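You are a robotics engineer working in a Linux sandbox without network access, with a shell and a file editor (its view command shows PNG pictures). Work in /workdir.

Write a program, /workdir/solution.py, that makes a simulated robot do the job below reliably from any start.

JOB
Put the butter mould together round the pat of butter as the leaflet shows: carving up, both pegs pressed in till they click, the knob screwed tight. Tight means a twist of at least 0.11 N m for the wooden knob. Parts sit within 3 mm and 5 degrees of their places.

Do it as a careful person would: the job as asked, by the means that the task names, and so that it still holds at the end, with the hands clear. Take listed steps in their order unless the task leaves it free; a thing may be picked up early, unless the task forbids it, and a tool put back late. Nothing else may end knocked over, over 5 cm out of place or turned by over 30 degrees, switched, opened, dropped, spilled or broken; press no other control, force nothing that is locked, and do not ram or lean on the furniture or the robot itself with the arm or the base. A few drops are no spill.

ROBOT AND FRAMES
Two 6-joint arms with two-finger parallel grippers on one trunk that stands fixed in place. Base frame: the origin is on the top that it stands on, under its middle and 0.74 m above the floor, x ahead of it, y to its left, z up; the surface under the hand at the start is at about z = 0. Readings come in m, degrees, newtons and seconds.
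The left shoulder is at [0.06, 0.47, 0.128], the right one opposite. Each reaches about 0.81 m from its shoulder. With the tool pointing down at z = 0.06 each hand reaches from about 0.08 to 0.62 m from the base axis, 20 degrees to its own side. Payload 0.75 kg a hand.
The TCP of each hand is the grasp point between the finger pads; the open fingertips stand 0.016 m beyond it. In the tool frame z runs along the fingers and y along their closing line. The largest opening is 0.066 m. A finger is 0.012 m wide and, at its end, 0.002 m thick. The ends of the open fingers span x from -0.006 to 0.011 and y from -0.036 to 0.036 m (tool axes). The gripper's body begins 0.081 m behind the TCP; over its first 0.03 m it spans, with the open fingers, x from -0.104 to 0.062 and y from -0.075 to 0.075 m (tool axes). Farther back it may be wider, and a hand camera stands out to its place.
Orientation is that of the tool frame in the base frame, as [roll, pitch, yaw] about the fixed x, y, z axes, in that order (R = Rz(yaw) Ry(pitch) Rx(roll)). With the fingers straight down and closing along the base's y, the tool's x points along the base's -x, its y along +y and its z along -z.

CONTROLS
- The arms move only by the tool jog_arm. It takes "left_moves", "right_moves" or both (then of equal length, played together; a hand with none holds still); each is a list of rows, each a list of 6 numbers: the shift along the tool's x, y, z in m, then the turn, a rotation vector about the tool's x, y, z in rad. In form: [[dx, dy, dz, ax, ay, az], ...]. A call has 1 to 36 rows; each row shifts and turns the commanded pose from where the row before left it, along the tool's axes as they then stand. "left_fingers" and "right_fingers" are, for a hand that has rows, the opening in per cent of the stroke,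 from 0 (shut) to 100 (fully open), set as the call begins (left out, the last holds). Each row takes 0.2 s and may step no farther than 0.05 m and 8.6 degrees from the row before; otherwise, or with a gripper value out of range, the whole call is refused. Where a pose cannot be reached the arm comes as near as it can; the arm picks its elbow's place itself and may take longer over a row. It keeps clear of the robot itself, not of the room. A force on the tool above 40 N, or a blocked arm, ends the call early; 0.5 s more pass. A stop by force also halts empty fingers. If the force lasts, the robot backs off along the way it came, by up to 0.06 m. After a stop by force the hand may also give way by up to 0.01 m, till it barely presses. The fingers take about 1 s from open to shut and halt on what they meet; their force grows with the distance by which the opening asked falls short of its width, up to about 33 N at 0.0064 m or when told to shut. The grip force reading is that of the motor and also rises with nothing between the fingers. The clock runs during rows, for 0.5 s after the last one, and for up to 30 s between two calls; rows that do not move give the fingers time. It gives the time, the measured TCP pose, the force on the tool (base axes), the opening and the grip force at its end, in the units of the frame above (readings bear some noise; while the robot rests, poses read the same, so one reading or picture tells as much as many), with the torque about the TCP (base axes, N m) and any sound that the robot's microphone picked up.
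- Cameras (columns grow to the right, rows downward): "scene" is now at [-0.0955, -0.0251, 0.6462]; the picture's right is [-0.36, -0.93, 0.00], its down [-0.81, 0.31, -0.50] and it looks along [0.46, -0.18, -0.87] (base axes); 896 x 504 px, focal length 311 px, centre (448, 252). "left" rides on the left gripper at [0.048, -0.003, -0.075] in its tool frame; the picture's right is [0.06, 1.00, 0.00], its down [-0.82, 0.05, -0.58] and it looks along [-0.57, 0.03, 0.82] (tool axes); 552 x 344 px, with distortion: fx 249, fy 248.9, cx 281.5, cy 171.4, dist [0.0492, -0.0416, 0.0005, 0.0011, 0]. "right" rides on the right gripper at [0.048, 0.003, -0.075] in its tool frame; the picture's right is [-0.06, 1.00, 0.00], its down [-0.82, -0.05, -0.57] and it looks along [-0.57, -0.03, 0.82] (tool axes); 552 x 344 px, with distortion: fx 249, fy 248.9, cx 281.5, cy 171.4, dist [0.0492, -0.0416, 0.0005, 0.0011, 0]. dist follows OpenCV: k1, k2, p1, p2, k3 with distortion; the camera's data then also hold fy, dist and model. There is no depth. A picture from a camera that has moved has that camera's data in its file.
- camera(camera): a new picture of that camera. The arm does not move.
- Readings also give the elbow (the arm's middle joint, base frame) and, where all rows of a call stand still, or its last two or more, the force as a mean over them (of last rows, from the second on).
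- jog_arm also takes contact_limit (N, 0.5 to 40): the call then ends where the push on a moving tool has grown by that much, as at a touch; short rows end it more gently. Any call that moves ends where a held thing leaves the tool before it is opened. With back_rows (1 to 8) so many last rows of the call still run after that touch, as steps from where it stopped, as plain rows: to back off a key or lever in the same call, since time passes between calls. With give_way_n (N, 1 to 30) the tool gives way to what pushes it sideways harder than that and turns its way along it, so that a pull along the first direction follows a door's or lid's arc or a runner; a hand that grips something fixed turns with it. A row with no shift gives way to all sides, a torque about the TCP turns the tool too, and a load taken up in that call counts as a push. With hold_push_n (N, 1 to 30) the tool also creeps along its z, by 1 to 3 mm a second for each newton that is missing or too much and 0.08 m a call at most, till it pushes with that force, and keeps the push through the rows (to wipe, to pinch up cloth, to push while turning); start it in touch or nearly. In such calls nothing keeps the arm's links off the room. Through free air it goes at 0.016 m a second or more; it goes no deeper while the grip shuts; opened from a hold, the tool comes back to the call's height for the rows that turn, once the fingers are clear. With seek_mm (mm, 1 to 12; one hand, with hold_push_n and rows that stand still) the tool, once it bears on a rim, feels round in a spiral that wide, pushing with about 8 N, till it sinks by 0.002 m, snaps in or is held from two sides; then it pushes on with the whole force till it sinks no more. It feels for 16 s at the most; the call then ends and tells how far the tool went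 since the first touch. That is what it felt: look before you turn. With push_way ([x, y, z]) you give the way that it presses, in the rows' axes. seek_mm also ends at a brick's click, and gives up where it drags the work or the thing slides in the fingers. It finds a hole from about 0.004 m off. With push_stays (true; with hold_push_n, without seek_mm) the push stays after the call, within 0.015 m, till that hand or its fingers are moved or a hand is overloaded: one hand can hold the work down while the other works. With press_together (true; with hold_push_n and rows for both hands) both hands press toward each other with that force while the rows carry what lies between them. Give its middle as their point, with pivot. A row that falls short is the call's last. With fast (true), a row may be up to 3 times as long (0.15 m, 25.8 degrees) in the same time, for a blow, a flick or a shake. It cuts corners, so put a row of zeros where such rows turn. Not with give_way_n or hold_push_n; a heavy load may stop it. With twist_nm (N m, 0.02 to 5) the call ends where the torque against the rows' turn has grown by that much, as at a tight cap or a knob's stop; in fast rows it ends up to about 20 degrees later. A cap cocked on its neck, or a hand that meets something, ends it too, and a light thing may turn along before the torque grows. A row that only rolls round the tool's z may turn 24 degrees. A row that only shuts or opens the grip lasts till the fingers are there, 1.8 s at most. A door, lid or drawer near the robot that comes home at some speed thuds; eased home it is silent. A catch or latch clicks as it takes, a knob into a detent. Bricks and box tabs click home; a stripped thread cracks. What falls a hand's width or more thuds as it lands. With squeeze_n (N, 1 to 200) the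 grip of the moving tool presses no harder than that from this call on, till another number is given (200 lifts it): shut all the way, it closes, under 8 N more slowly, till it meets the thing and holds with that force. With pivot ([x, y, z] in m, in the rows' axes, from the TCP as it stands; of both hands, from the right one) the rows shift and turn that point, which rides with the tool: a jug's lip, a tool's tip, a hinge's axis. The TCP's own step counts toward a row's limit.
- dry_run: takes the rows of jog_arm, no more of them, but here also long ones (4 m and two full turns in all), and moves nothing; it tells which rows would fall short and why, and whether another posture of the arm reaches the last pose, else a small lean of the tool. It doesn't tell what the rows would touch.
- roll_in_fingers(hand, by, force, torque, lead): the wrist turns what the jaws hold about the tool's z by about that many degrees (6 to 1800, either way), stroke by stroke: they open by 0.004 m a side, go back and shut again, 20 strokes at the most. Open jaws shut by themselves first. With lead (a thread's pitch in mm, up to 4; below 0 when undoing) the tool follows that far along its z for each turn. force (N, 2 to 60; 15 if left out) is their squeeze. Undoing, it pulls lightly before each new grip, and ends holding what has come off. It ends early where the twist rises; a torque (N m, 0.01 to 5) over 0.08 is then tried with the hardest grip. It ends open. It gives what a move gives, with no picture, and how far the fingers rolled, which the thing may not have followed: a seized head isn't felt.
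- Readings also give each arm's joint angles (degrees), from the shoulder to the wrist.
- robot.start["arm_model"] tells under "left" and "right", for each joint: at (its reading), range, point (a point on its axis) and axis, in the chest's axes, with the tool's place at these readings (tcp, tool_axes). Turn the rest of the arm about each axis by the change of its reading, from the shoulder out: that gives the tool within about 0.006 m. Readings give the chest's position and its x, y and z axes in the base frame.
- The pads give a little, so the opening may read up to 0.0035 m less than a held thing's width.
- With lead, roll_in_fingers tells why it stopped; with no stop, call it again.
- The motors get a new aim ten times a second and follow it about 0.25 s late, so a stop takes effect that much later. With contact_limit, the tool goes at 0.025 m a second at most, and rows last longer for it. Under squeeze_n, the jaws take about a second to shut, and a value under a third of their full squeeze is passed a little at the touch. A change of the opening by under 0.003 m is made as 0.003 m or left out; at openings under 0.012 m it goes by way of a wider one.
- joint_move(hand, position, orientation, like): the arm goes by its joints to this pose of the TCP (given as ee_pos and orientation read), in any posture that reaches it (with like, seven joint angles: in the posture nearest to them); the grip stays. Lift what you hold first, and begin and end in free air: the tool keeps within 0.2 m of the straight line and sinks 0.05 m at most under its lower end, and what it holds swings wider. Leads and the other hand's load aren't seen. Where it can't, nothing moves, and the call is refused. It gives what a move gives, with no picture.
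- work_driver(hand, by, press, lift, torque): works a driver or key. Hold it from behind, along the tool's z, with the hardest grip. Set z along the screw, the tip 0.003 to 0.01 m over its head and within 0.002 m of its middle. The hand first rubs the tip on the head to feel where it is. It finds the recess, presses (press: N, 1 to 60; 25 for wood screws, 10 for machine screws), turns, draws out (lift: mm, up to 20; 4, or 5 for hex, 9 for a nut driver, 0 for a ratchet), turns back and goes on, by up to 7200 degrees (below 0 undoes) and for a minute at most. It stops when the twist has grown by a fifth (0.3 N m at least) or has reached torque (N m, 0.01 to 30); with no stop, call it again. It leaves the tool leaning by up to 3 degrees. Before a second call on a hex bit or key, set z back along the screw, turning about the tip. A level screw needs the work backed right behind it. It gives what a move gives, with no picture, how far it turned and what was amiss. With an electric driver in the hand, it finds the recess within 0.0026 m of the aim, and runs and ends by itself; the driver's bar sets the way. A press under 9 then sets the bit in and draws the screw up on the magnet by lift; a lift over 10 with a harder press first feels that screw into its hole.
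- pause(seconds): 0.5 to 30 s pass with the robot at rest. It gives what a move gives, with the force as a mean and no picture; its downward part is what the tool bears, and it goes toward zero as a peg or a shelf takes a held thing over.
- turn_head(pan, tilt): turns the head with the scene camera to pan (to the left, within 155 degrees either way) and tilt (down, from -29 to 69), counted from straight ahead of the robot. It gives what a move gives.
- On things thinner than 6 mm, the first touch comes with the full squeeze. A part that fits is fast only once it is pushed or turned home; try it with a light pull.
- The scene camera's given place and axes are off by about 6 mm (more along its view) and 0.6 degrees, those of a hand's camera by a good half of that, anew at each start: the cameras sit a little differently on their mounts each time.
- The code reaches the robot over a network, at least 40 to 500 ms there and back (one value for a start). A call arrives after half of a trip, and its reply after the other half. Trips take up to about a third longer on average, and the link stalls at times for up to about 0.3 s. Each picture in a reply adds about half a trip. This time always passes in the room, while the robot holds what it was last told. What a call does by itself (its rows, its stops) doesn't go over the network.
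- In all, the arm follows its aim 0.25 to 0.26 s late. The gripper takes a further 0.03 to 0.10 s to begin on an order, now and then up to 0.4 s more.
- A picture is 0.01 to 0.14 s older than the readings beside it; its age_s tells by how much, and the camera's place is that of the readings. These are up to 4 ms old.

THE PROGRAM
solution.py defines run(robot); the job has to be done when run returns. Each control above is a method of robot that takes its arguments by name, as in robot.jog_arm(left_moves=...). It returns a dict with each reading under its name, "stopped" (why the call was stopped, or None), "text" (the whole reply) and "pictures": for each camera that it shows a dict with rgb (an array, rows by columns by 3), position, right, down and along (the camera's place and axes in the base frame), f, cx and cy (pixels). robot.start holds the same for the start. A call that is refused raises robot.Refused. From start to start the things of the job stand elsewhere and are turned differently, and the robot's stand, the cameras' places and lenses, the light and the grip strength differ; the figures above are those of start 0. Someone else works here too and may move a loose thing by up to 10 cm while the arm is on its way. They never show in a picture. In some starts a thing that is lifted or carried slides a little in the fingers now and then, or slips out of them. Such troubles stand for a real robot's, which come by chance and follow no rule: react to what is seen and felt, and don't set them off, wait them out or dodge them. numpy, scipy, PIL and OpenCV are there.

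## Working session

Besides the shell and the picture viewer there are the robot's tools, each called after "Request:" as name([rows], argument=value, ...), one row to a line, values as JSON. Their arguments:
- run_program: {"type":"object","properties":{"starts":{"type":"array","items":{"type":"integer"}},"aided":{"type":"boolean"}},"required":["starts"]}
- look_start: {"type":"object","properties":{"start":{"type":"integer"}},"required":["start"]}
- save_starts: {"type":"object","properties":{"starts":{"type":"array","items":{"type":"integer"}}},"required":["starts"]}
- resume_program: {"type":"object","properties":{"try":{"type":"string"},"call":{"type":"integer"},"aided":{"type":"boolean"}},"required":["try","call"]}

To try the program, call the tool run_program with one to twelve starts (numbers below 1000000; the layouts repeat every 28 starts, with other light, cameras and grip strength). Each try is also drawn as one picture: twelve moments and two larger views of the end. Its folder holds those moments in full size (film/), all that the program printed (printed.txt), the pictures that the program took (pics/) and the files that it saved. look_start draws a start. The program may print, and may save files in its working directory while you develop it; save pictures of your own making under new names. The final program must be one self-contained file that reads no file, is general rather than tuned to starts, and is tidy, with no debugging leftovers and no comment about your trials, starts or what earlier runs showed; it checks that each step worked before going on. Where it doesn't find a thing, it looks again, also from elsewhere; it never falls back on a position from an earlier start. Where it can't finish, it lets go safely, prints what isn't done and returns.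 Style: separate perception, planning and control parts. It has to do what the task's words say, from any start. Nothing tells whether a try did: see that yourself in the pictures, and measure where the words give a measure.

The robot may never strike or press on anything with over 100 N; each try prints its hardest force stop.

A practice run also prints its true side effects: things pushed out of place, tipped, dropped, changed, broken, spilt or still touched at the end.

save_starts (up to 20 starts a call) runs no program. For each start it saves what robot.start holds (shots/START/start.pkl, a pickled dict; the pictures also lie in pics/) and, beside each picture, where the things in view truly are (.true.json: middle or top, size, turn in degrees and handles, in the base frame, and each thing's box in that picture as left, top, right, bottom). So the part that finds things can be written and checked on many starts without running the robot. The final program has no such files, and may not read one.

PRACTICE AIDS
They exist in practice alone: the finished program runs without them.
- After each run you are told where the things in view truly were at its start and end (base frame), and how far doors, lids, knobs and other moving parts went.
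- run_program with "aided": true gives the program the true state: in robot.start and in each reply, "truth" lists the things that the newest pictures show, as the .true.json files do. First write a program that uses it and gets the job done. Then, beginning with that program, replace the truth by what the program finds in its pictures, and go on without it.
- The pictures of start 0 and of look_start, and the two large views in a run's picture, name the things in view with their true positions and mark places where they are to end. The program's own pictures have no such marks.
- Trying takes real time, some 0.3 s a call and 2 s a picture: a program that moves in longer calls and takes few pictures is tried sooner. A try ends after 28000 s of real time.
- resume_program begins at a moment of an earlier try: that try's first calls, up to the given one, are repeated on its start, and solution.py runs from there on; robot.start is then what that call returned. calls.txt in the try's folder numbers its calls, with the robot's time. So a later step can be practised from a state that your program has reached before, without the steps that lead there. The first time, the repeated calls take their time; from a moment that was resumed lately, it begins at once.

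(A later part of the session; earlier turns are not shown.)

```bash
cd /workdir && cat src/g_*.py; cat dev/harness.py dev/build.py dev/exp.py dev/load.py; ls dev runs
```

```text
class Job:
    """Takes the steps of the leaflet in turn."""

    # Tilt, lean and spin of the hand for the views that calibrate an arm.
    CALIBRATION_VIEWS = [(15, 0, 0), (35, -20, 50), (5, 20, 110), (30, 22, -50), (10, -22, -110), (45, 0, 0),
                         (0, 0, 50), (25, 0, -25)]

    def __init__(self, robot):
        self.robot, self.world = robot, World()
        self.arms = [Arm(robot, "left"), Arm(robot, "right")]
        self.planner = Planner(self.world, self.arms)

    def go(self, arm, goal, **options):
        arm.follow(self.planner.path(arm, goal), **options)

    def park(self, arm):
        goal = frame(np.diag([-1.0, 1, -1]), [0.3, arm.kinematics.shoulder[1], 0.27])
        if apart(arm.tool, goal)[0] < 0.03:
            return
        if self.world.board is None:
            arm.follow(np.linspace(arm.kinematics.solve(arm.tool), arm.kinematics.solve(goal), 10))
        else:
            self.go(arm, goal)

    def survey(self):
        for arm in self.arms:
            self.park(arm)
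        self.robot.turn_head(pan=0, tilt=58)
        picture = Picture(self.robot.camera(camera="scene")["pictures"]["scene"])
        survey, world = Survey(picture), self.world
        seen = survey.board().pose
        world.set_board(seen)
        picture.pose = world.board @ inverse(seen) @ picture.pose
        for part in world.parts:
            if part.pose is None:
                part.pose = survey.find(part.kind, world.board, world.things()).pose

    def calibrate(self):
        world, calibrations = self.world, [arm.calibration for arm in self.arms]
        surveyed = world.base.pose = levelled(world.base.pose, BASE_TOP)
        for arm in self.arms:
            arm.calibration.fit_mount([(self.robot.start["pictures"][arm.name], self.robot.start[arm.name + "_opening"])])
            for tilt, lean, spin in self.CALIBRATION_VIEWS:
                goal = aimed(arm, world.base.pose[:3, 3], tilt, lean, spin, 0.26)
                if strain(arm, goal) > 6 or len(arm.calibration.views) >= 6:
                    continue
                self.go(arm, goal)
                picture = arm.look()
                grid = pose_grid(world.base.pose, [span(0.048, 0.004)] * 2 + [span(0.012, 0.012)], Z * span(9 * DEG, 3 * DEG)[:, None])
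                fit = best_fit(picture, world.base.shape, grid, weights(spread(20, 5)), world.things(world.base), blur=3, tries=5)
                if fit.quality > 0.5:
                    arm.calibration.board_redness = picture.board_redness(world.board, world.things())
                    arm.calibration.views.append((arm.read, inverse(picture.pose) @ fit.pose))
                    world.base.pose = fit_joints(calibrations, surveyed)
            self.park(arm)
        world.move_all(world.base.pose @ inverse(surveyed))

    def spot(self, picture, part, reach, guesses=None):
        """Fits a part that lies within `reach` of where it was last seen."""
        fits, step = [], max(1.5 * MM, reach / 8)
        twist = [0] if part.shape.profile is not None else span(reach / MM * 0.5 * DEG, step / MM * DEG)
        for guess in guesses or [part.pose]:
            grid = pose_grid(guess, [span(reach, step)] * 2 + [[0]], np.outer(twist, Z))
            fits.append(best_fit(picture, part.shape, grid, weights(spread([8, 8, 3], [1.5, 1.5, 6])),
                                 self.world.things(part), blur=step / MM))
        fit = max(fits, key=lambda f: f.quality)
        print("  spot", part.kind, round(fit.quality, 2), fit.count, difference(fit.pose, part.pose) / spread(1, 1))
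        return fit

    def in_hand(self, arm, picture):
        """Fits the held part anew."""
        tool = arm.tool
        fit = fit_held(picture, arm.part.shape, tool, arm.centred_grip(), 3 * MM, self.world.things())
        grip = inverse(tool) @ fit.pose
        print("  held", round(fit.quality, 2), fit.count, difference(grip, arm.grip) / spread(1, 1))
        arm.grip = grip
        return fit

    def fetch(self, part, seat):
        planner = self.planner
        (arm, grasp), = planner.route(part, seat)[1]
        self.park(planner.other(arm))
        tool = planner.pick(arm, part, grasp)[1]
        self.go(arm, planner.view(arm, part.pose[:3, 3], tool), opening=grasp.opening)
        guesses = None if part.racked else rests_near(part.shape, part.pose, self.world.board)
        part.pose = self.spot(arm.look(), part, 0.016, guesses).pose
        tool = planner.pick(arm, part, grasp)[1]
        self.go(arm, shifted(tool, -0.035 * tool[:3, 2]))
        for back in (0.012, 0.0):
            part.pose = self.spot(arm.look(), part, 0.006).pose
            tool = planner.pick(arm, part, grasp)[1]
            goal = shifted(tool, -back * tool[:3, 2])
            arm.settle(goal)
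        part.pose = self.spot(arm.look(), part, 0.003).pose
        arm.grip = inverse(arm.tool) @ part.pose
        print("  grip", difference(inverse(arm.grip), inverse(tool) @ tool @ inverse(part.pose) @ tool) / spread(1, 1))
        reply = arm.fingers(0, squeeze_n=4.5 if part.kind == "butter" else 200)
        print("  shut", arm.opening, reply[arm.name + "_grasp_force"])
        arm.part, arm.taken, part.holder = part, Grasp(inverse(part.pose) @ tool, grasp.width), arm
        arm.reach(shifted(arm.tool, Z * (planner.lift_of(part) + 0.01)))
        part.racked = False
        self.in_hand(arm, arm.look())
        return arm

    def fit_mould(self, picture, others):
        mould, members = self.world.mould()
        grid = pose_grid(self.world.base.pose, [span(0.008, 0.002)] * 2 + [span(0.003, 0.003)], np.outer(span(2 * DEG, DEG), Z))
        return best_fit(picture, mould, grid, weights(spread([5, 5, 3], [1, 1, 2])), self.world.things(*members) + others, 2)

    def sight(self, arm, place, slack=3 * MM):
        """Lets both hands' cameras see how the held part stands; returns its pose in its seat's frame."""
        world, shape, views = self.world, arm.part.shape, []
        pictures = [arm.look(), self.planner.other(arm).look()]
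        tool, grip = arm.tool, arm.centred_grip()
        for picture, hand, sigma in zip(pictures, ([], [hand_at(tool, arm.opening)]), (spread(0.01, 0.01), spread(3, 0.7))):
            mould = self.fit_mould(picture, hand + [(shape, tool @ grip)])
            held = fit_held(picture, shape, tool, grip, slack + 2 * MM * len(hand), world.things() + hand)
            views.append(([mould, held], sigma))
        print("  fits", *[f"{f.quality:.2f}/{f.count}" for fits, _ in views for f in fits])
        for k, thing in enumerate(("mould", arm.part.kind)):
            if max(fits[k].quality for fits, _ in views) < 0.55:
                raise Trouble(f"the {thing} is not to be seen where it should be")
        priors = [weights(spread([5, 5, 2], [0.7, 0.7, 2])), grip_prior(tool, tool @ grip, spread([4, 0.5, 4], [0.7, 6, 0.7]))]
        base, held = fuse([levelled(world.base.pose, BASE_TOP), tool @ grip], priors, views)
        print("  base", difference(base, world.base.pose) / spread(1, 1), "grip", difference(inverse(tool) @ held, arm.grip) / spread(1, 1))
        world.move_base(base)
        arm.grip = inverse(tool) @ held
        print("  stands", difference(self.standing(arm, place), np.eye(4)) / spread(1, 1))
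        return self.standing(arm, place)

    def standing(self, arm, place):
        return inverse(self.world.base.pose @ place) @ arm.tool @ arm.grip

    def tool_for(self, arm, place, pose):
        return self.world.base.pose @ place @ pose @ inverse(arm.grip)

    def hover(self, arm, seat):
        """Brings the held part over its seat, and the free arm's camera to it."""
        planner, part = self.planner, arm.part
        place = planner.put(arm, part, arm.grasp(), seat)[1]
        poses = [frame(position=Z * ENTRY[part.kind]), np.eye(4)]
        for mouth in MOUTHS[part.kind][:1]:
            poses[:0] = [mouth.pose(planner.corners(arm, inverse(arm.grip), place, mouth)[0][1], 0)]
        tools = [self.tool_for(arm, place, pose) for pose in poses]
        self.go(arm, shifted(tools[0], Z * HOVER))
        self.go(planner.other(arm), planner.watch(arm, tools), opening=FULL_OPENING)
        self.sight(arm, place, 12 * MM)
        return place

    def feed(self, arm, place, poses):
        """Takes the held part slowly through poses in its seat's frame."""
        tools = [self.tool_for(arm, place, pose) for pose in poses]
        arm.trace([tool for a, b in zip(tools, tools[1:]) for tool in line(a, b, 1.5 * MM, 1.5 * DEG)])

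    def enter(self, arm, place, mouth):
        """Feeds the held part into an opening."""
        signs = self.planner.corners(arm, inverse(arm.grip), place, mouth)[0][1]
        for dip in np.array([2, 2.6, 1.5, 2, 3, 1.2]) * MM:
            arm.reach(self.tool_for(arm, place, mouth.pose(signs, -5 * MM)), 3 * MM)
            self.sight(arm, place)
            start = mouth.pose(signs, -3 * MM)
            arm.settle(self.tool_for(arm, place, start), spread([1.2, 1.2, 1], 0.6), 3)
            for poses in mouth.way_in(signs, dip):
                self.feed(arm, place, [start] + poses)
                start = poses[-1]
                print("   read sunk", round(mouth.sunk(signs, self.standing(arm, place)) / MM, 1))
                sunk, wanted = mouth.sunk(signs, self.sight(arm, place)), min(mouth.sunk(signs, start), mouth.height)
                print("   sunk", round(sunk / MM, 1), "of", round(wanted / MM, 1))
                if sunk < max(0.45 * wanted, wanted - 4 * MM):
                    break
            else:
                return
            arm.reach(shifted(arm.tool, Z * (sunk + 5 * MM)), 3 * MM)
        raise Trouble(f"the {arm.part.kind} finds no way in")

    def insert(self, arm, place):
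        for mouth in MOUTHS[arm.part.kind]:
            self.enter(arm, place, mouth)
        if arm.part.kind in ("end", "butter"):
            arm.reach(self.tool_for(arm, place, frame(position=-Z * 2 * MM)), 3 * MM)
            self.sight(arm, place)

    def let_go(self, arm, place):
        part = arm.part
        arm.trace([arm.tool])
        part.pose = arm.tool @ arm.grip
        arm.fingers(arm.grasp().release)
        part.holder, arm.part = None, None
        arm.reach(shifted(arm.tool, -arm.tool[:3, 2] * 0.035))
        picture, hand = self.planner.other(arm).look(), [hand_at(arm.tool, arm.opening)]
        mould = self.fit_mould(picture, hand)
        picture.pose = self.world.base.pose @ inverse(mould.pose) @ picture.pose
        grid = pose_grid(self.world.base.pose @ place, [span(3 * MM, 1.5 * MM)] * 2 + [span(6 * MM, 1.5 * MM)])
        fit = best_fit(picture, part.shape, grid, weights(spread(2, 2)), self.world.things(part) + hand)
        print("  seated", round(fit.quality, 2), fit.count, difference(inverse(self.world.base.pose @ place) @ fit.pose, np.eye(4)) / spread(1, 1))
        part.seat, part.pose = place, fit.pose if part.kind == "butter" else self.world.base.pose @ place

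    def step(self, kind):
        parts = [part for part in self.world.of_kind(kind) if part.seat is None]
        part, seat = min(itertools.product(parts, self.world.open_seats(kind)), key=lambda pair: self.planner.route(*pair)[0])
        arm = self.fetch(part, seat)
        place = self.hover(arm, seat)
        self.insert(arm, place)
        self.let_go(arm, place)
import pickle,time,os,traceback,importlib,numpy as np
np.set_printoptions(precision=2,suppress=True,linewidth=200)
import built
class Proxy:
    """Counts and logs the calls."""
    def __init__(s,robot,n=0): s.r=robot; s.n=n; s.start=robot.start; s.log=[]; s.Refused=robot.Refused; s.clock=robot.start.get('clock',0); s.job=None; s.real=0
    def __getattr__(s,name):
        if name.startswith('__'): raise AttributeError(name)
        def f(**k):
            t=time.time(); r=getattr(s.r,name)(**k); s.n+=1; s.clock=r.get('clock',s.clock); s.real+=time.time()-t
            s.last=r; s.dt=time.time()-t
            s.log.append((s.n,name,k,r,snapshot(s.job) if name=='camera' else None)); return r
        return f
class P(pickle.Pickler):
    def persistent_id(s,o):
        if isinstance(o,Proxy): return 'robot'
        if isinstance(o,built.Shape):
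            for k,v in built.SHAPES.items():
                if v is o: return k
class U(pickle.Unpickler):
    robot=None
    def persistent_load(s,k): return s.robot if k=='robot' else built.SHAPES[k]
def snapshot(job):
    import io; b=io.BytesIO(); P(b).dump(job); return b.getvalue()
def restore(data,robot=None):
    import io; u=U(io.BytesIO(data)); u.robot=robot; return u.load()
def save(job,name):
    pickle.dump((job.robot.n,snapshot(job)),open(f'ck_{name}.pkl','wb')); print(f'[ck {name} call {job.robot.n} t={job.robot.clock:.0f} real {time.time()-T0:.0f} robot {job.robot.real:.0f}]')
def run(robot):
    global T0; T0=time.time()
    import exp
    p=Proxy(robot)
    if exp.RESUME:
        p.n,data=pickle.load(open(f'/workdir/runs/{exp.RESUME[0]}/ck_{exp.RESUME[1]}.pkl','rb')); job=restore(data,p)
    else: job=built.Job(p)
    p.job=job
    try: exp.main(job)
    except BaseException: traceback.print_exc(file=__import__('sys').stdout)
    finally:
        save(job,'end'); pickle.dump((robot.start,p.log),open('log.pkl','wb'))
import glob,sys
src=''.join(open(f).read() for f in sorted(glob.glob('/workdir/src/[a-z]_*.py')))
open('/workdir/dev/built.py','w').write(src)
if len(sys.argv)>1 and sys.argv[1]=='final': open('/workdir/solution.py','w').write(src)
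else: open('/workdir/solution.py','w').write("import sys\nsys.path.insert(0,'/workdir/dev')\nimport harness\ndef run(robot):\n    harness.run(robot)\n")
compile(src,'built','exec')
from built import *
import built,harness,time,pickle
from harness import save
from peck import quiet,S
RESUME=('035_start28','free')
def main(job):
    a=job.arms[1]; w=job.world; place=job.place; part=min(w.of_kind('peg'),key=lambda p:apart(p.pose,w.base.pose@place)[0])
    R=a.tool[:3,:3]; top=(w.base.pose@place)[:3,3]
    tool=lambda h: frame(R,top+Z*h*MM-R@np.array([4,0,17])*MM)
    a.settle(tool(3)); a.look(); save(job,'above'); a.reach(tool(-1),2*MM)
    for F in range(3,36,3):
        r=a.press(tool(-1),[F-1.5,F]); print(F,'force',a.force,'read',difference(a.tool,tool(0))/S,'click' in r['text'],r['stopped'])
        if 'click' in r['text']: print(r['text'][-300:], [k for k in r.keys() if 'left' not in k and 'right' not in k]); break
    a.look()
    a.reach(tool(15)); a.fingers(0.03)
    p=a.look(); grid=pose_grid(w.base.pose@place,[span(2*MM,MM)]*2+[span(12*MM,MM)])
    f=best_fit(p,part.shape,grid,weights(spread([.7,.7,5],.5)),w.things(part)); print('peg',round(f.quality,2),f.count,difference(inverse(w.base.pose@place)@f.pose,np.eye(4))/S); part.pose=f.pose; part.seat=place
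import glob as _g, pickle, sys, time, os
for _f in sorted(_g.glob('/workdir/src/[a-z]_*.py')): exec(compile(open(_f).read(),_f,'exec'))
np.set_printoptions(precision=2,suppress=True,linewidth=190)
KIND={'butter mould base':'base','carved print block':'block','butter pat':'butter','grooved side board':'side','end board':'end','clamp yoke':'yoke','press plate':'plate','locking peg':'peg','wooden knob':'knob','work board':'board'}
def overlay(p,items,sc=2,crop=None,gamma=1):
    im=cv2.resize((255*(p.rgb/255.)**gamma).astype(np.uint8),None,fx=sc,fy=sc,interpolation=cv2.INTER_CUBIC)
    for k,(sh,T) in enumerate(items):
        P,D,_=edges_in_sight(p,sh,T,[it for j,it in enumerate(items) if j!=k])
        for u in (p.pixels(carry(T,P))+.5)*sc-.5: cv2.circle(im,(int(round(u[0])),int(round(u[1]))),1 if sc>2 else 0,(0,255,255),-1)
    return im if crop is None else im[int(crop[1]*sc):int(crop[3]*sc),int(crop[0]*sc):int(crop[2]*sc)]
def sheet(ims,fn='/tmp/a.png',cols=2,rot=False):
    h=max(i.shape[0] for i in ims);w=max(i.shape[1] for i in ims); W=np.zeros((h*((len(ims)+cols-1)//cols),w*cols,3),np.uint8)
    for k,i in enumerate(ims): W[k//cols*h:k//cols*h+i.shape[0],k%cols*w:k%cols*w+i.shape[1]]=i[::-1,::-1] if rot else i
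    cv2.imwrite(fn,W[...,::-1])
def scatter(x,y,c=None,size=(300,240),title=''):
    im=np.full((size[1],size[0],3),255,np.uint8); x=np.asarray(x,float); y=np.asarray(y,float)
    fx=lambda v:int(30+(v-x.min())/(np.ptp(x)+1e-9)*(size[0]-40)); fy=lambda v:int(size[1]-20-(v-y.min())/(np.ptp(y)+1e-9)*(size[1]-35))
    cv2.line(im,(fx(0),0),(fx(0),size[1]),(200,200,200)); cv2.line(im,(0,fy(0)),(size[0],fy(0)),(200,200,200))
    pal=[(0,0,0),(255,0,0),(0,0,255),(0,160,0),(255,160,0),(200,0,200)]
    for k in range(len(x)): cv2.circle(im,(fx(x[k]),fy(y[k])),2,pal[int(c[k])%6] if c is not None else pal[0],-1)
    for t,p in ((f'{y.max():.2f} {title}',(0,12)),(f'{y.min():.2f}',(0,size[1]-18)),(f'{x.min():.2f}',(25,size[1]-4)),(f'{x.max():.2f}',(size[0]-45,size[1]-4))): cv2.putText(im,t,p,0,0.4,(0,0,0))
    return im
def jac(k,q):
    T=k.forward(q); return np.array([difference(k.forward(q+1e-6*e),T)/1e-6 for e in np.eye(6)]).T
def shots(run):
    import harness
    st,L=pickle.load(open(sorted(_g.glob(f'/workdir/runs/{run}*'))[0]+'/log.pkl','rb')); out={}
    for n,name,kw,r,snap in L:
        if name!='camera': continue
        job=harness.restore(snap); cam=kw['camera']; p=Picture(r['pictures'][cam]); a=None
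        if cam!='scene':
            a=job.arms[cam=='right']; a.read=p.pose@inverse(a.calibration.read_mount); p.pose=a.tool@a.calibration.mount; p.mask_fingers(a.tool,a.opening)
        out[n]=(p,a,job)
    return out
S=spread(1,1)
dev:
T0.pkl
__pycache__
b1.py
basefit.pkl
basefit2.pkl
bot.py
build.py
built.py
c1.py
c2.py
exp.py
f1.py
fing.pkl
harness.py
head.py
hyst.pkl
ims_base.pkl
ims_block.pkl
ims_end.pkl
ims_pegs.pkl
ims_plate.pkl
ims_side.pkl
ims_yoke.pkl
j1.py
j2.py
j3.py
k1.py
k2.py
k3.py
k4.py
k5.py
kin.py
load.py
mask_left.npy
mask_right.npy
mont.py
p1.py
p2.py
p3.py
peck.py
raw.py
s1.py
s2.py
show.py
t1.py
t2.py
t3.py
t4.py
t5.py
t6.py
t7.py
top.py
v1.py
v2.py
v3.py
v4.py
vis0.py

runs:
002_start1
004_start0
005_start0
006_start1
007_start1
008_start1
009_start28
010_start30
010_start37
010_start38
010_start39
010_start41
010_start43
010_start45
010_start46
010_start48
010_start50
010_start51
010_start52
011_start28
012_start28
013_start28
014_start28
015_start28
016_start28
017_start28
018_start28
019_start28
020_start28
021_start28
022_start28
023_start28
024_start28
025_start28
026_start28
027_start28
028_start28
029_start28
030_start28
031_start28
032_start28
033_start28
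034_start28
035_start28
036_start28
```

```bash
cd /workdir && ls start0/pics runs/036_start28 runs/036_start28/* | head -60; cat runs/036_start28/printed.txt | tail -30; cat dev/raw.py dev/show.py dev/peck.py dev/p1.py; ls shots
```

```text
runs/036_start28/calls.txt
runs/036_start28/ck_above.pkl
runs/036_start28/ck_end.pkl
runs/036_start28/film.png
runs/036_start28/log.pkl
runs/036_start28/printed.txt
runs/036_start28/solution.py

runs/036_start28:
calls.txt
ck_above.pkl
ck_end.pkl
film
film.png
log.pkl
pics
printed.txt
solution.py

runs/036_start28/film:
00_769s.png
01_769s.png
02_769s.png
03_810s.png
04_810s.png
05_810s.png
06_810s.png
07_810s.png
08_810s.png
09_823s.png
10_823s.png
11_823s.png

runs/036_start28/pics:
423_right.json
423_right.png
437_right.json
437_right.png
440_right.json
440_right.png

start0/pics:
000_left.json
000_left.png
000_right.json
000_right.png
000_scene.json
000_scene.png
   settle [-0.98 -0.4  -0.76 -0.19  0.05  0.09]
   settle [-0.17  1.08  1.05  0.07 -0.18  0.03]
   settle [ 0.45  0.29  0.87  0.06 -0.1   0.13]
[ck above call 363 t=801 real 2 robot 2]
3 force [ 0.3 -0.8  2.9] read [ 0.18  0.27  0.42  0.22 -0.25 -0.13] False None
6 force [-0.3  0.7  5.2] read [ 0.09  0.27  0.34  0.32 -0.23 -0.11] False None
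9 force [-0.8  2.8  9.9] read [-0.51  0.78  0.36  0.39 -0.11 -0.19] False None
12 force [ 2.6  3.6 13.9] read [-0.61  0.79  0.17  0.36 -0.01 -0.18] False None
15 force [0.7 0.7 9.1] read [-1.61  0.33 -3.94 -0.07  0.5  -0.24] False None
18 force [-0.8 -0.6 12.1] read [-2.02  0.42 -4.25 -0.16  0.47 -0.06] False None
21 force [-0.3  1.1 17.2] read [-2.43  0.63 -4.36 -0.28  0.55 -0.08] False None
24 force [-2.4 -4.  16.7] read [-2.52  0.53 -4.34 -0.19  0.57 -0.06] False None
27 force [-3.5 -6.6 18.4] read [-2.52  0.43 -4.35 -0.19  0.57 -0.16] False None
30 force [-3.2 -4.7 22.1] read [-2.62  0.35 -4.44 -0.21  0.66 -0.06] False None
33 force [-2.1 -2.4 28.6] read [-2.52  0.36 -4.53 -0.24  0.77 -0.25] False None
peg 0.9 59 [ 0.11  0.84 -4.46 -0.04  0.11  0.  ]
[ck end call 379 t=822 real 23 robot 23]
# usage: raw.py RUN call... : the run's pictures, upright, enlarged (env SC, COLS)
import sys,glob,os,cv2,numpy as np,json
run=sorted(glob.glob(f'/workdir/runs/{sys.argv[1]}*'))[0]; fs=sorted(glob.glob(run+'/pics/*.png'))
import pickle
st,L=pickle.load(open(run+'/log.pkl','rb')); C={l[0]:l for l in L if l[1]=='camera'}
print({n:l[2]['camera'][0] for n,l in C.items()}); ims=[]; sc=float(os.environ.get('SC',1.4))
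for n in map(int,sys.argv[2:]):
    d=C[n][3]['pictures'][C[n][2]['camera']]; im=(255*(np.asarray(d['rgb'])/255.)**.8).astype(np.uint8)
    if d['down'][2]>0: im=im[::-1,::-1]
    im=cv2.resize(im,None,fx=sc,fy=sc,interpolation=cv2.INTER_CUBIC); cv2.putText(im,str(n),(5,20),0,.7,(255,0,0),2); ims.append(im)
if ims:
    cols=min(len(ims),int(os.environ.get('COLS',2))); h=max(i.shape[0] for i in ims); w=max(i.shape[1] for i in ims); W=np.zeros((h*((len(ims)+cols-1)//cols),w*cols,3),np.uint8)
    for k,i in enumerate(ims): W[k//cols*h:k//cols*h+i.shape[0],k%cols*w:k%cols*w+i.shape[1]]=i
    cv2.imwrite('/tmp/a.png',W[...,::-1])
# usage: show.py RUN idx... : overlays of the world model (as at the NEXT snapshot) on the run's pictures
import sys; sys.path.insert(0,'/workdir/dev')
exec(open('/workdir/dev/load.py').read()); import harness,built
run=sorted(_g.glob(f'/workdir/runs/{sys.argv[1]}*'))[0]; st,L=pickle.load(open(run+'/log.pkl','rb')); C=[l for l in L if l[1]=='camera']
print([l[0] for l in C]); ims=[]
for k in map(int,sys.argv[2:]):
    n,_,kw,r,snap=C[k]; name=kw['camera']; job=harness.restore(snap); p=Picture(r['pictures'][name]); items=job.world.things()
    if name!='scene':
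        a=job.arms[name=='right']; a.read=p.pose@inverse(a.calibration.read_mount); p.pose=a.tool@a.calibration.mount; p.mask_fingers(a.tool,a.opening)
        if a.part: items.append((a.part.shape,a.tool@a.grip))
    im=overlay(p,[(s,T) for s,T in items if hasattr(s,'outline')],float(os.environ.get('SC',1.4)),gamma=.8) if not os.environ.get('RAW') else cv2.resize((255*(p.rgb/255.)**.8).astype(np.uint8),None,fx=float(os.environ.get('SC',1.4)),fy=float(os.environ.get('SC',1.4)),interpolation=cv2.INTER_CUBIC)
    if name!='scene': im[cv2.resize(cv2.morphologyEx(p.clear,cv2.MORPH_GRADIENT,np.ones((2,2))),im.shape[1::-1],interpolation=0)>0]=(255,0,255)
    cv2.putText(im,str(n),(5,20),0,.7,(255,0,0),2); ims.append(im)
sheet(ims,cols=min(2,len(ims)))
from built import *
import io,contextlib
S=spread(1,1)
def quiet(f,*a):
    with contextlib.redirect_stdout(io.StringIO()): return f(*a)
class Mouth:
    def __init__(s,height,corner,tilt,inset): s.height,s.corner,s.tilt,s.inset=height*MM,np.array(corner)*MM,np.array(tilt)*DEG,np.array(inset)*MM
    def pose(s,signs,depth,lean,inset,extra=(0,0)):
        sx,sy=signs; corner=s.corner*[sx,sy,1]
        R=turn(np.array([-sy*s.tilt[0],sx*s.tilt[1],0])*lean)
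        return frame(R,corner+np.r_[-inset*s.inset*signs+np.array(extra)*MM,s.height-depth*MM])@frame(position=-corner)
def corner_test(job,a,place,m,signs,extras,way,verbose=False):
    def tool(*p,extra=(0,0)): return job.world.base.pose@place@m.pose(signs,*p,extra)@inverse(a.grip)
    def where():
        T=inverse(job.world.base.pose@place)@a.tool@a.grip; c=m.corner*[*signs,1]
        return np.r_[(carry(T,c[None])[0]-c-Z*m.height)*1000,turn_vector(T[:3,:3])/DEG]
    res=[]
    for e in extras:
        a.reach(tool(-6,1,1,extra=e),3*MM); quiet(job.sight_seat,a,place,'',4*MM)
        quiet(a.settle,tool(-4,1,1,extra=e),spread([1,1,1.5],.5),2); w0=where(); ws=[]
        prev=tool(-4,1,1,extra=e)
        for p in way:
            nxt=tool(*p,extra=e); a.trace(line(prev,nxt,1.5*MM,1.5*DEG)); prev=nxt; ws.append(where())
        b0=job.world.base.pose; g0=a.grip; quiet(job.sight_seat,a,place,'',4*MM); w=where()
        print(e,'up',w0[:3],'|',*[x[:3] for x in ws],'| seen',w,'base',(difference(job.world.base.pose,b0)/S)[[0,1,5]],'IN' if w[2]<-4 else 'miss')
        if verbose: print('    grip',difference(a.grip,g0)/S)
        a.reach(shifted(a.tool,Z*(5*MM-w[2]*MM)),3*MM)
exec(open('/workdir/dev/load.py').read()); import json
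class A:
    def __init__(s,n,sg): s.name=n; s.kinematics=Kinematics([.06,.47*sg,.128]); s.calibration=Calibration(n,s.kinematics); s.part=None; s.opening=.066; s.tool=frame(np.diag([-1.,1,-1]),[.3,.47*sg,.27])
def world(S):
    th=json.load(open(f'/workdir/shots/{S}/pics/000_scene.true.json'))['things']; w=World()
    b=[t for t in th if t['name']=='work board'][0]; w.set_board(at(b['centre'][0]*1000,b['centre'][1]*1000,12,b['yaw']+90))
    for k in set(w.LOOSE):
        for p,t in zip(w.of_kind(k),[t for t in th if KIND.get(t['name'])==k]):
            ly=ON_X_FACE if t['tilt']>60 else EYE
            p.pose=resting(p.shape,laid(p.shape,ly,t['yaw']*DEG,np.r_[t['centre'][:2],.012]),w.board)
    return w
if __name__=='__main__':
  for S in map(int,sys.argv[1:]):
    w=world(S); arms=[A('left',1),A('right',-1)]; pl=Planner(w,arms); out=f'{S}:'; t0=time.time()
    for k in SEATS:
        if any(p.pose is None for p in w.of_kind(k)): out+=f' {k}?'; continue
        out+=f' {k[:2]}'
        while w.open_seats(k):
            parts=[p for p in w.of_kind(k) if p.seat is None]
            try:
                r=pl.route(parts,w.open_seats(k)); p,seat=r.part,r.seat
                out+=f" {r.cost:.0f}"+''.join(a.name[0].upper()+'%d'%np.degrees(np.arccos(min(1,abs(g.tool[2,2])))).round() for a,g in r.holds)
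                if r.stop is not None: out+=f'@{r.stop[0,3]:.2f},{r.stop[1,3]:.2f}'; p.pose=r.stop; p.racked=False; continue
            except Trouble: out+=' !!!'; p,seat=parts[0],w.open_seats(k)[0]
            p.pose=w.base.pose@seat; p.seat=seat; p.racked=False
        out+='|'
    print(out,f'{time.time()-t0:.0f}s',flush=True)
0
1
10
11
12
13
14
15
16
17
18
19
2
20
21
22
23
24
25
26
27
3
4
5
6
7
8
9
```

View /workdir/start0/pics/000_scene.png

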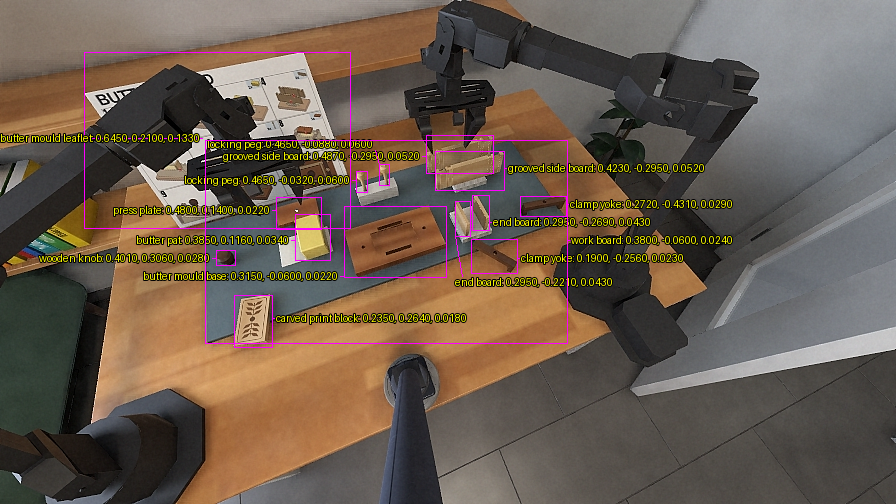

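```bash
cd /workdir && cat dev/s1.py; ls runs/010_start30 runs/010_start30/pics; time python dev/s1.py 2>&1 | tail -30
```

```text
exec(open('load.py').read())
ims=[]
for f in sorted(_g.glob('../runs/0[01][09]_*/log.pkl')):
    st,L=pickle.load(open(f,'rb')); r=L[-1][3]; p=Picture(r['pictures']['scene']); t0=time.time()
    import json; r['truth']=json.load(open(f'../shots/{int(f[17:19])%28}/pics/000_scene.true.json'))['things']+r['truth']
    sv=Survey(p); b=sv.board(); tb=[t for t in r['truth'] if t['name']=='work board'][0]
    level=frame(turn(Z*np.arctan2(b.pose[1,0],b.pose[0,0])),np.r_[b.pose[:2,3],BOARD_TOP]); p.pose=level@inverse(b.pose)@p.pose; board=level
    off=board[:2,3]-tb['centre'][:2]
    s=f'{f[17:19]} b{b.quality:.2f} {off*1000} '
    others=[(SHAPES['board'],board)]+[(SHAPES[k],board@T) for k in RACKED for T in RACKED[k]]+[(LEAFLET[0],board@LEAFLET[1])]
    for k in ('base','butter','plate','block','yoke','yoke','knob'):
        fit=sv.find(k,board,others); others.append((SHAPES[k],fit.pose))
        c=carry(fit.pose,SHAPES[k].bounds.mean(0)[None])[0]; t=min([t for t in r['truth'] if KIND.get(t['name'])==k],key=lambda t:np.linalg.norm(c-t['centre']))
        tilt=np.degrees(np.arccos(fit.pose[2,2])); ax=fit.pose[:3,1]; dy=(np.degrees(np.arctan2(ax[1],ax[0]))-90-t['yaw']+90)%180-90
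        s+=f"| {k[:4]} {fit.quality:.2f} {np.linalg.norm(c[:2]-off-t['centre'][:2])*1000:.0f}mm {dy*(k!='knob'):.0f} {tilt:.0f}/{t['tilt']}"
    print(s,f'{time.time()-t0:.0f}s'); ims.append(overlay(p,others,4,(470,200,700,340)))
sheet([ims[i] for i in (0,5,6,9)],cols=2)
runs/010_start30:
calls.txt
film
film.png
log.pkl
pics
printed.txt
solution.py

runs/010_start30/pics:
000_left.json
000_left.png
000_right.json
000_right.png
000_scene.json
000_scene.png
005_scene.json
005_scene.png
Traceback (most recent call last):
  File "/workdir/dev/s1.py", line 1, in <module>
    exec(open('load.py').read())
         ~~~~^^^^^^^^^^^
FileNotFoundError: [Errno 2] No such file or directory: 'load.py'
real	0m0.031s
user	0m0.023s
sys	0m0.008s
```

```bash
cd /workdir/dev && time python s1.py 2>&1 | tail -30
```

```text
28 b0.75 [4.16 6.96] | base 1.38 1mm 0 0/0| butt 1.56 1mm 1 0/0| plat 1.30 2mm 0 0/0| bloc 1.32 1mm -0 0/0| yoke 1.09 1mm -0 0/0| yoke 1.05 3mm -0 10/7| knob 0.80 1mm 0 0/0 17s
Traceback (most recent call last):
  File "/workdir/dev/s1.py", line 16, in <module>
    print(s,f'{time.time()-t0:.0f}s'); ims.append(overlay(p,others,4,(470,200,700,340)))
                                                  ~~~~~~~^^^^^^^^^^^^^^^^^^^^^^^^^^^^^^
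  File "<string>", line 8, in overlay
  File "/workdir/src/c_perception.py", line 132, in edges_in_sight
    points, tangents, edge = shape.outline(carry(inverse(pose), eye[None])[0])
                             ^^^^^^^^^^^^^
AttributeError: 'Solid' object has no attribute 'outline'
real	0m17.228s
user	0m16.894s
sys	0m0.206s
```

```bash
cd /workdir/dev && sed -i 's/; ims.append(overlay.*$//; s/^sheet.*$//' s1.py && time python s1.py 2>&1 | tail -30
```

```text
28 b0.75 [4.16 6.96] | base 1.38 1mm 0 0/0| butt 1.56 1mm 1 0/0| plat 1.30 2mm 0 0/0| bloc 1.32 1mm -0 0/0| yoke 1.09 1mm -0 0/0| yoke 1.05 3mm -0 10/7| knob 0.80 1mm 0 0/0 17s
30 b0.77 [4.9  7.69] | base 1.38 0mm -0 0/0| butt 1.61 1mm 1 1/0| plat 1.43 4mm 0 1/0| bloc 1.43 2mm -1 0/0| yoke 1.02 2mm -1 7/8| yoke 0.99 2mm -2 7/7| knob 0.78 2mm 0 0/0 18s
37 b0.72 [-15.32  -3.19] | base 1.31 1mm -1 0/0| butt 1.41 4mm -2 0/2| plat 1.25 4mm -0 0/0| bloc 1.38 5mm 1 9/9| yoke 1.01 4mm -1 1/0| yoke 0.94 5mm -1 0/0| knob 0.89 7mm -0 0/0 18s
38 b0.76 [2.97 3.01] | base 1.37 1mm 1 0/0| butt 1.58 1mm 1 0/0| plat 1.37 2mm 1 1/0| bloc 1.39 3mm 0 0/0| yoke 1.05 2mm 0 1/0| yoke 1.03 2mm 0 7/7| knob 0.91 2mm -0 0/0 16s
39 b0.75 [ 1.07 -4.27] | base 1.32 0mm -1 0/0| butt 1.59 3mm -2 0/0| plat 1.30 2mm -1 0/0| bloc 1.45 3mm -1 12/13| yoke 0.99 4mm 2 6/0| yoke 0.96 4mm -0 90/90| knob 0.89 3mm 0 0/0 17s
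41 b0.77 [  5.59 -11.28] | base 1.30 0mm -0 0/0| butt 1.56 3mm 0 1/3| plat 1.30 2mm 0 0/0| bloc 1.34 1mm -0 11/11| yoke 0.97 3mm -0 0/7| yoke 0.79 3mm 5 10/7| knob 0.90 1mm -0 0/0 16s
43 b0.74 [-4.62  7.43] | base 1.40 0mm -0 0/0| butt 1.55 1mm -0 1/0| plat 1.28 2mm -1 0/0| bloc 1.40 1mm 0 0/0| yoke 1.22 1mm 8 90/90| yoke 0.95 2mm -0 7/7| knob 0.92 1mm -0 0/0 17s
45 b0.76 [4.95 7.62] | base 1.26 0mm 1 0/0| butt 1.49 2mm 1 1/0| plat 1.31 3mm 1 1/0| bloc 1.38 2mm 1 0/0| yoke 1.08 4mm 1 7/7| yoke 0.95 4mm 1 7/7| knob 0.89 3mm -0 0/0 17s
46 b0.78 [0.37 4.98] | base 1.41 0mm -0 0/0| butt 1.41 2mm 0 0/2| plat 1.29 2mm -0 0/0| bloc 1.44 1mm 1 10/9| yoke 1.14 1mm 0 0/0| yoke 0.96 2mm 1 90/90| knob 0.98 1mm -0 0/0 15s
48 b0.74 [-11.69  10.1 ] | base 1.25 1mm -0 0/0| butt 1.54 1mm -0 0/0| plat 1.28 2mm 1 0/0| bloc 1.29 2mm 0 0/0| yoke 1.03 1mm -0 7/7| yoke 1.00 1mm 12 90/90| knob 0.92 1mm -0 0/0 19s
50 b0.67 [-0.86  0.18] | base 1.43 0mm -0 0/0| butt 1.55 2mm -1 0/0| plat 1.43 3mm -0 0/0| bloc 1.51 1mm 0 13/13| yoke 1.07 2mm -0 90/90| yoke 1.04 1mm -1 1/0| knob 0.93 1mm -0 0/0 17s
51 b0.69 [-5.31  6.31] | base 1.31 0mm -0 0/0| butt 1.51 1mm 0 0/0| plat 1.35 1mm 0 0/0| bloc 1.33 1mm -0 0/0| yoke 1.00 2mm 0 7/7| yoke 0.97 1mm 0 7/7| knob 0.96 2mm 0 0/0 17s
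52 b0.75 [-1.42 -2.98] | base 1.24 1mm -0 0/0| butt 1.40 5mm 3 15/0| plat 1.24 3mm -0 0/0| bloc 1.29 3mm -1 14/14| yoke 1.12 3mm -2 90/90| yoke 1.01 1mm -0 0/0| knob 0.75 3mm 0 0/0 15s
Traceback (most recent call last):
  File "/workdir/dev/s1.py", line 4, in <module>
    st,L=pickle.load(open(f,'rb')); r=L[-1][3]; p=Picture(r['pictures']['scene']); t0=time.time()
                                                          ~~~~~~~~~~~~~^^^^^^^^^
KeyError: 'scene'
real	3m38.835s
user	3m27.248s
sys	0m0.875s
```

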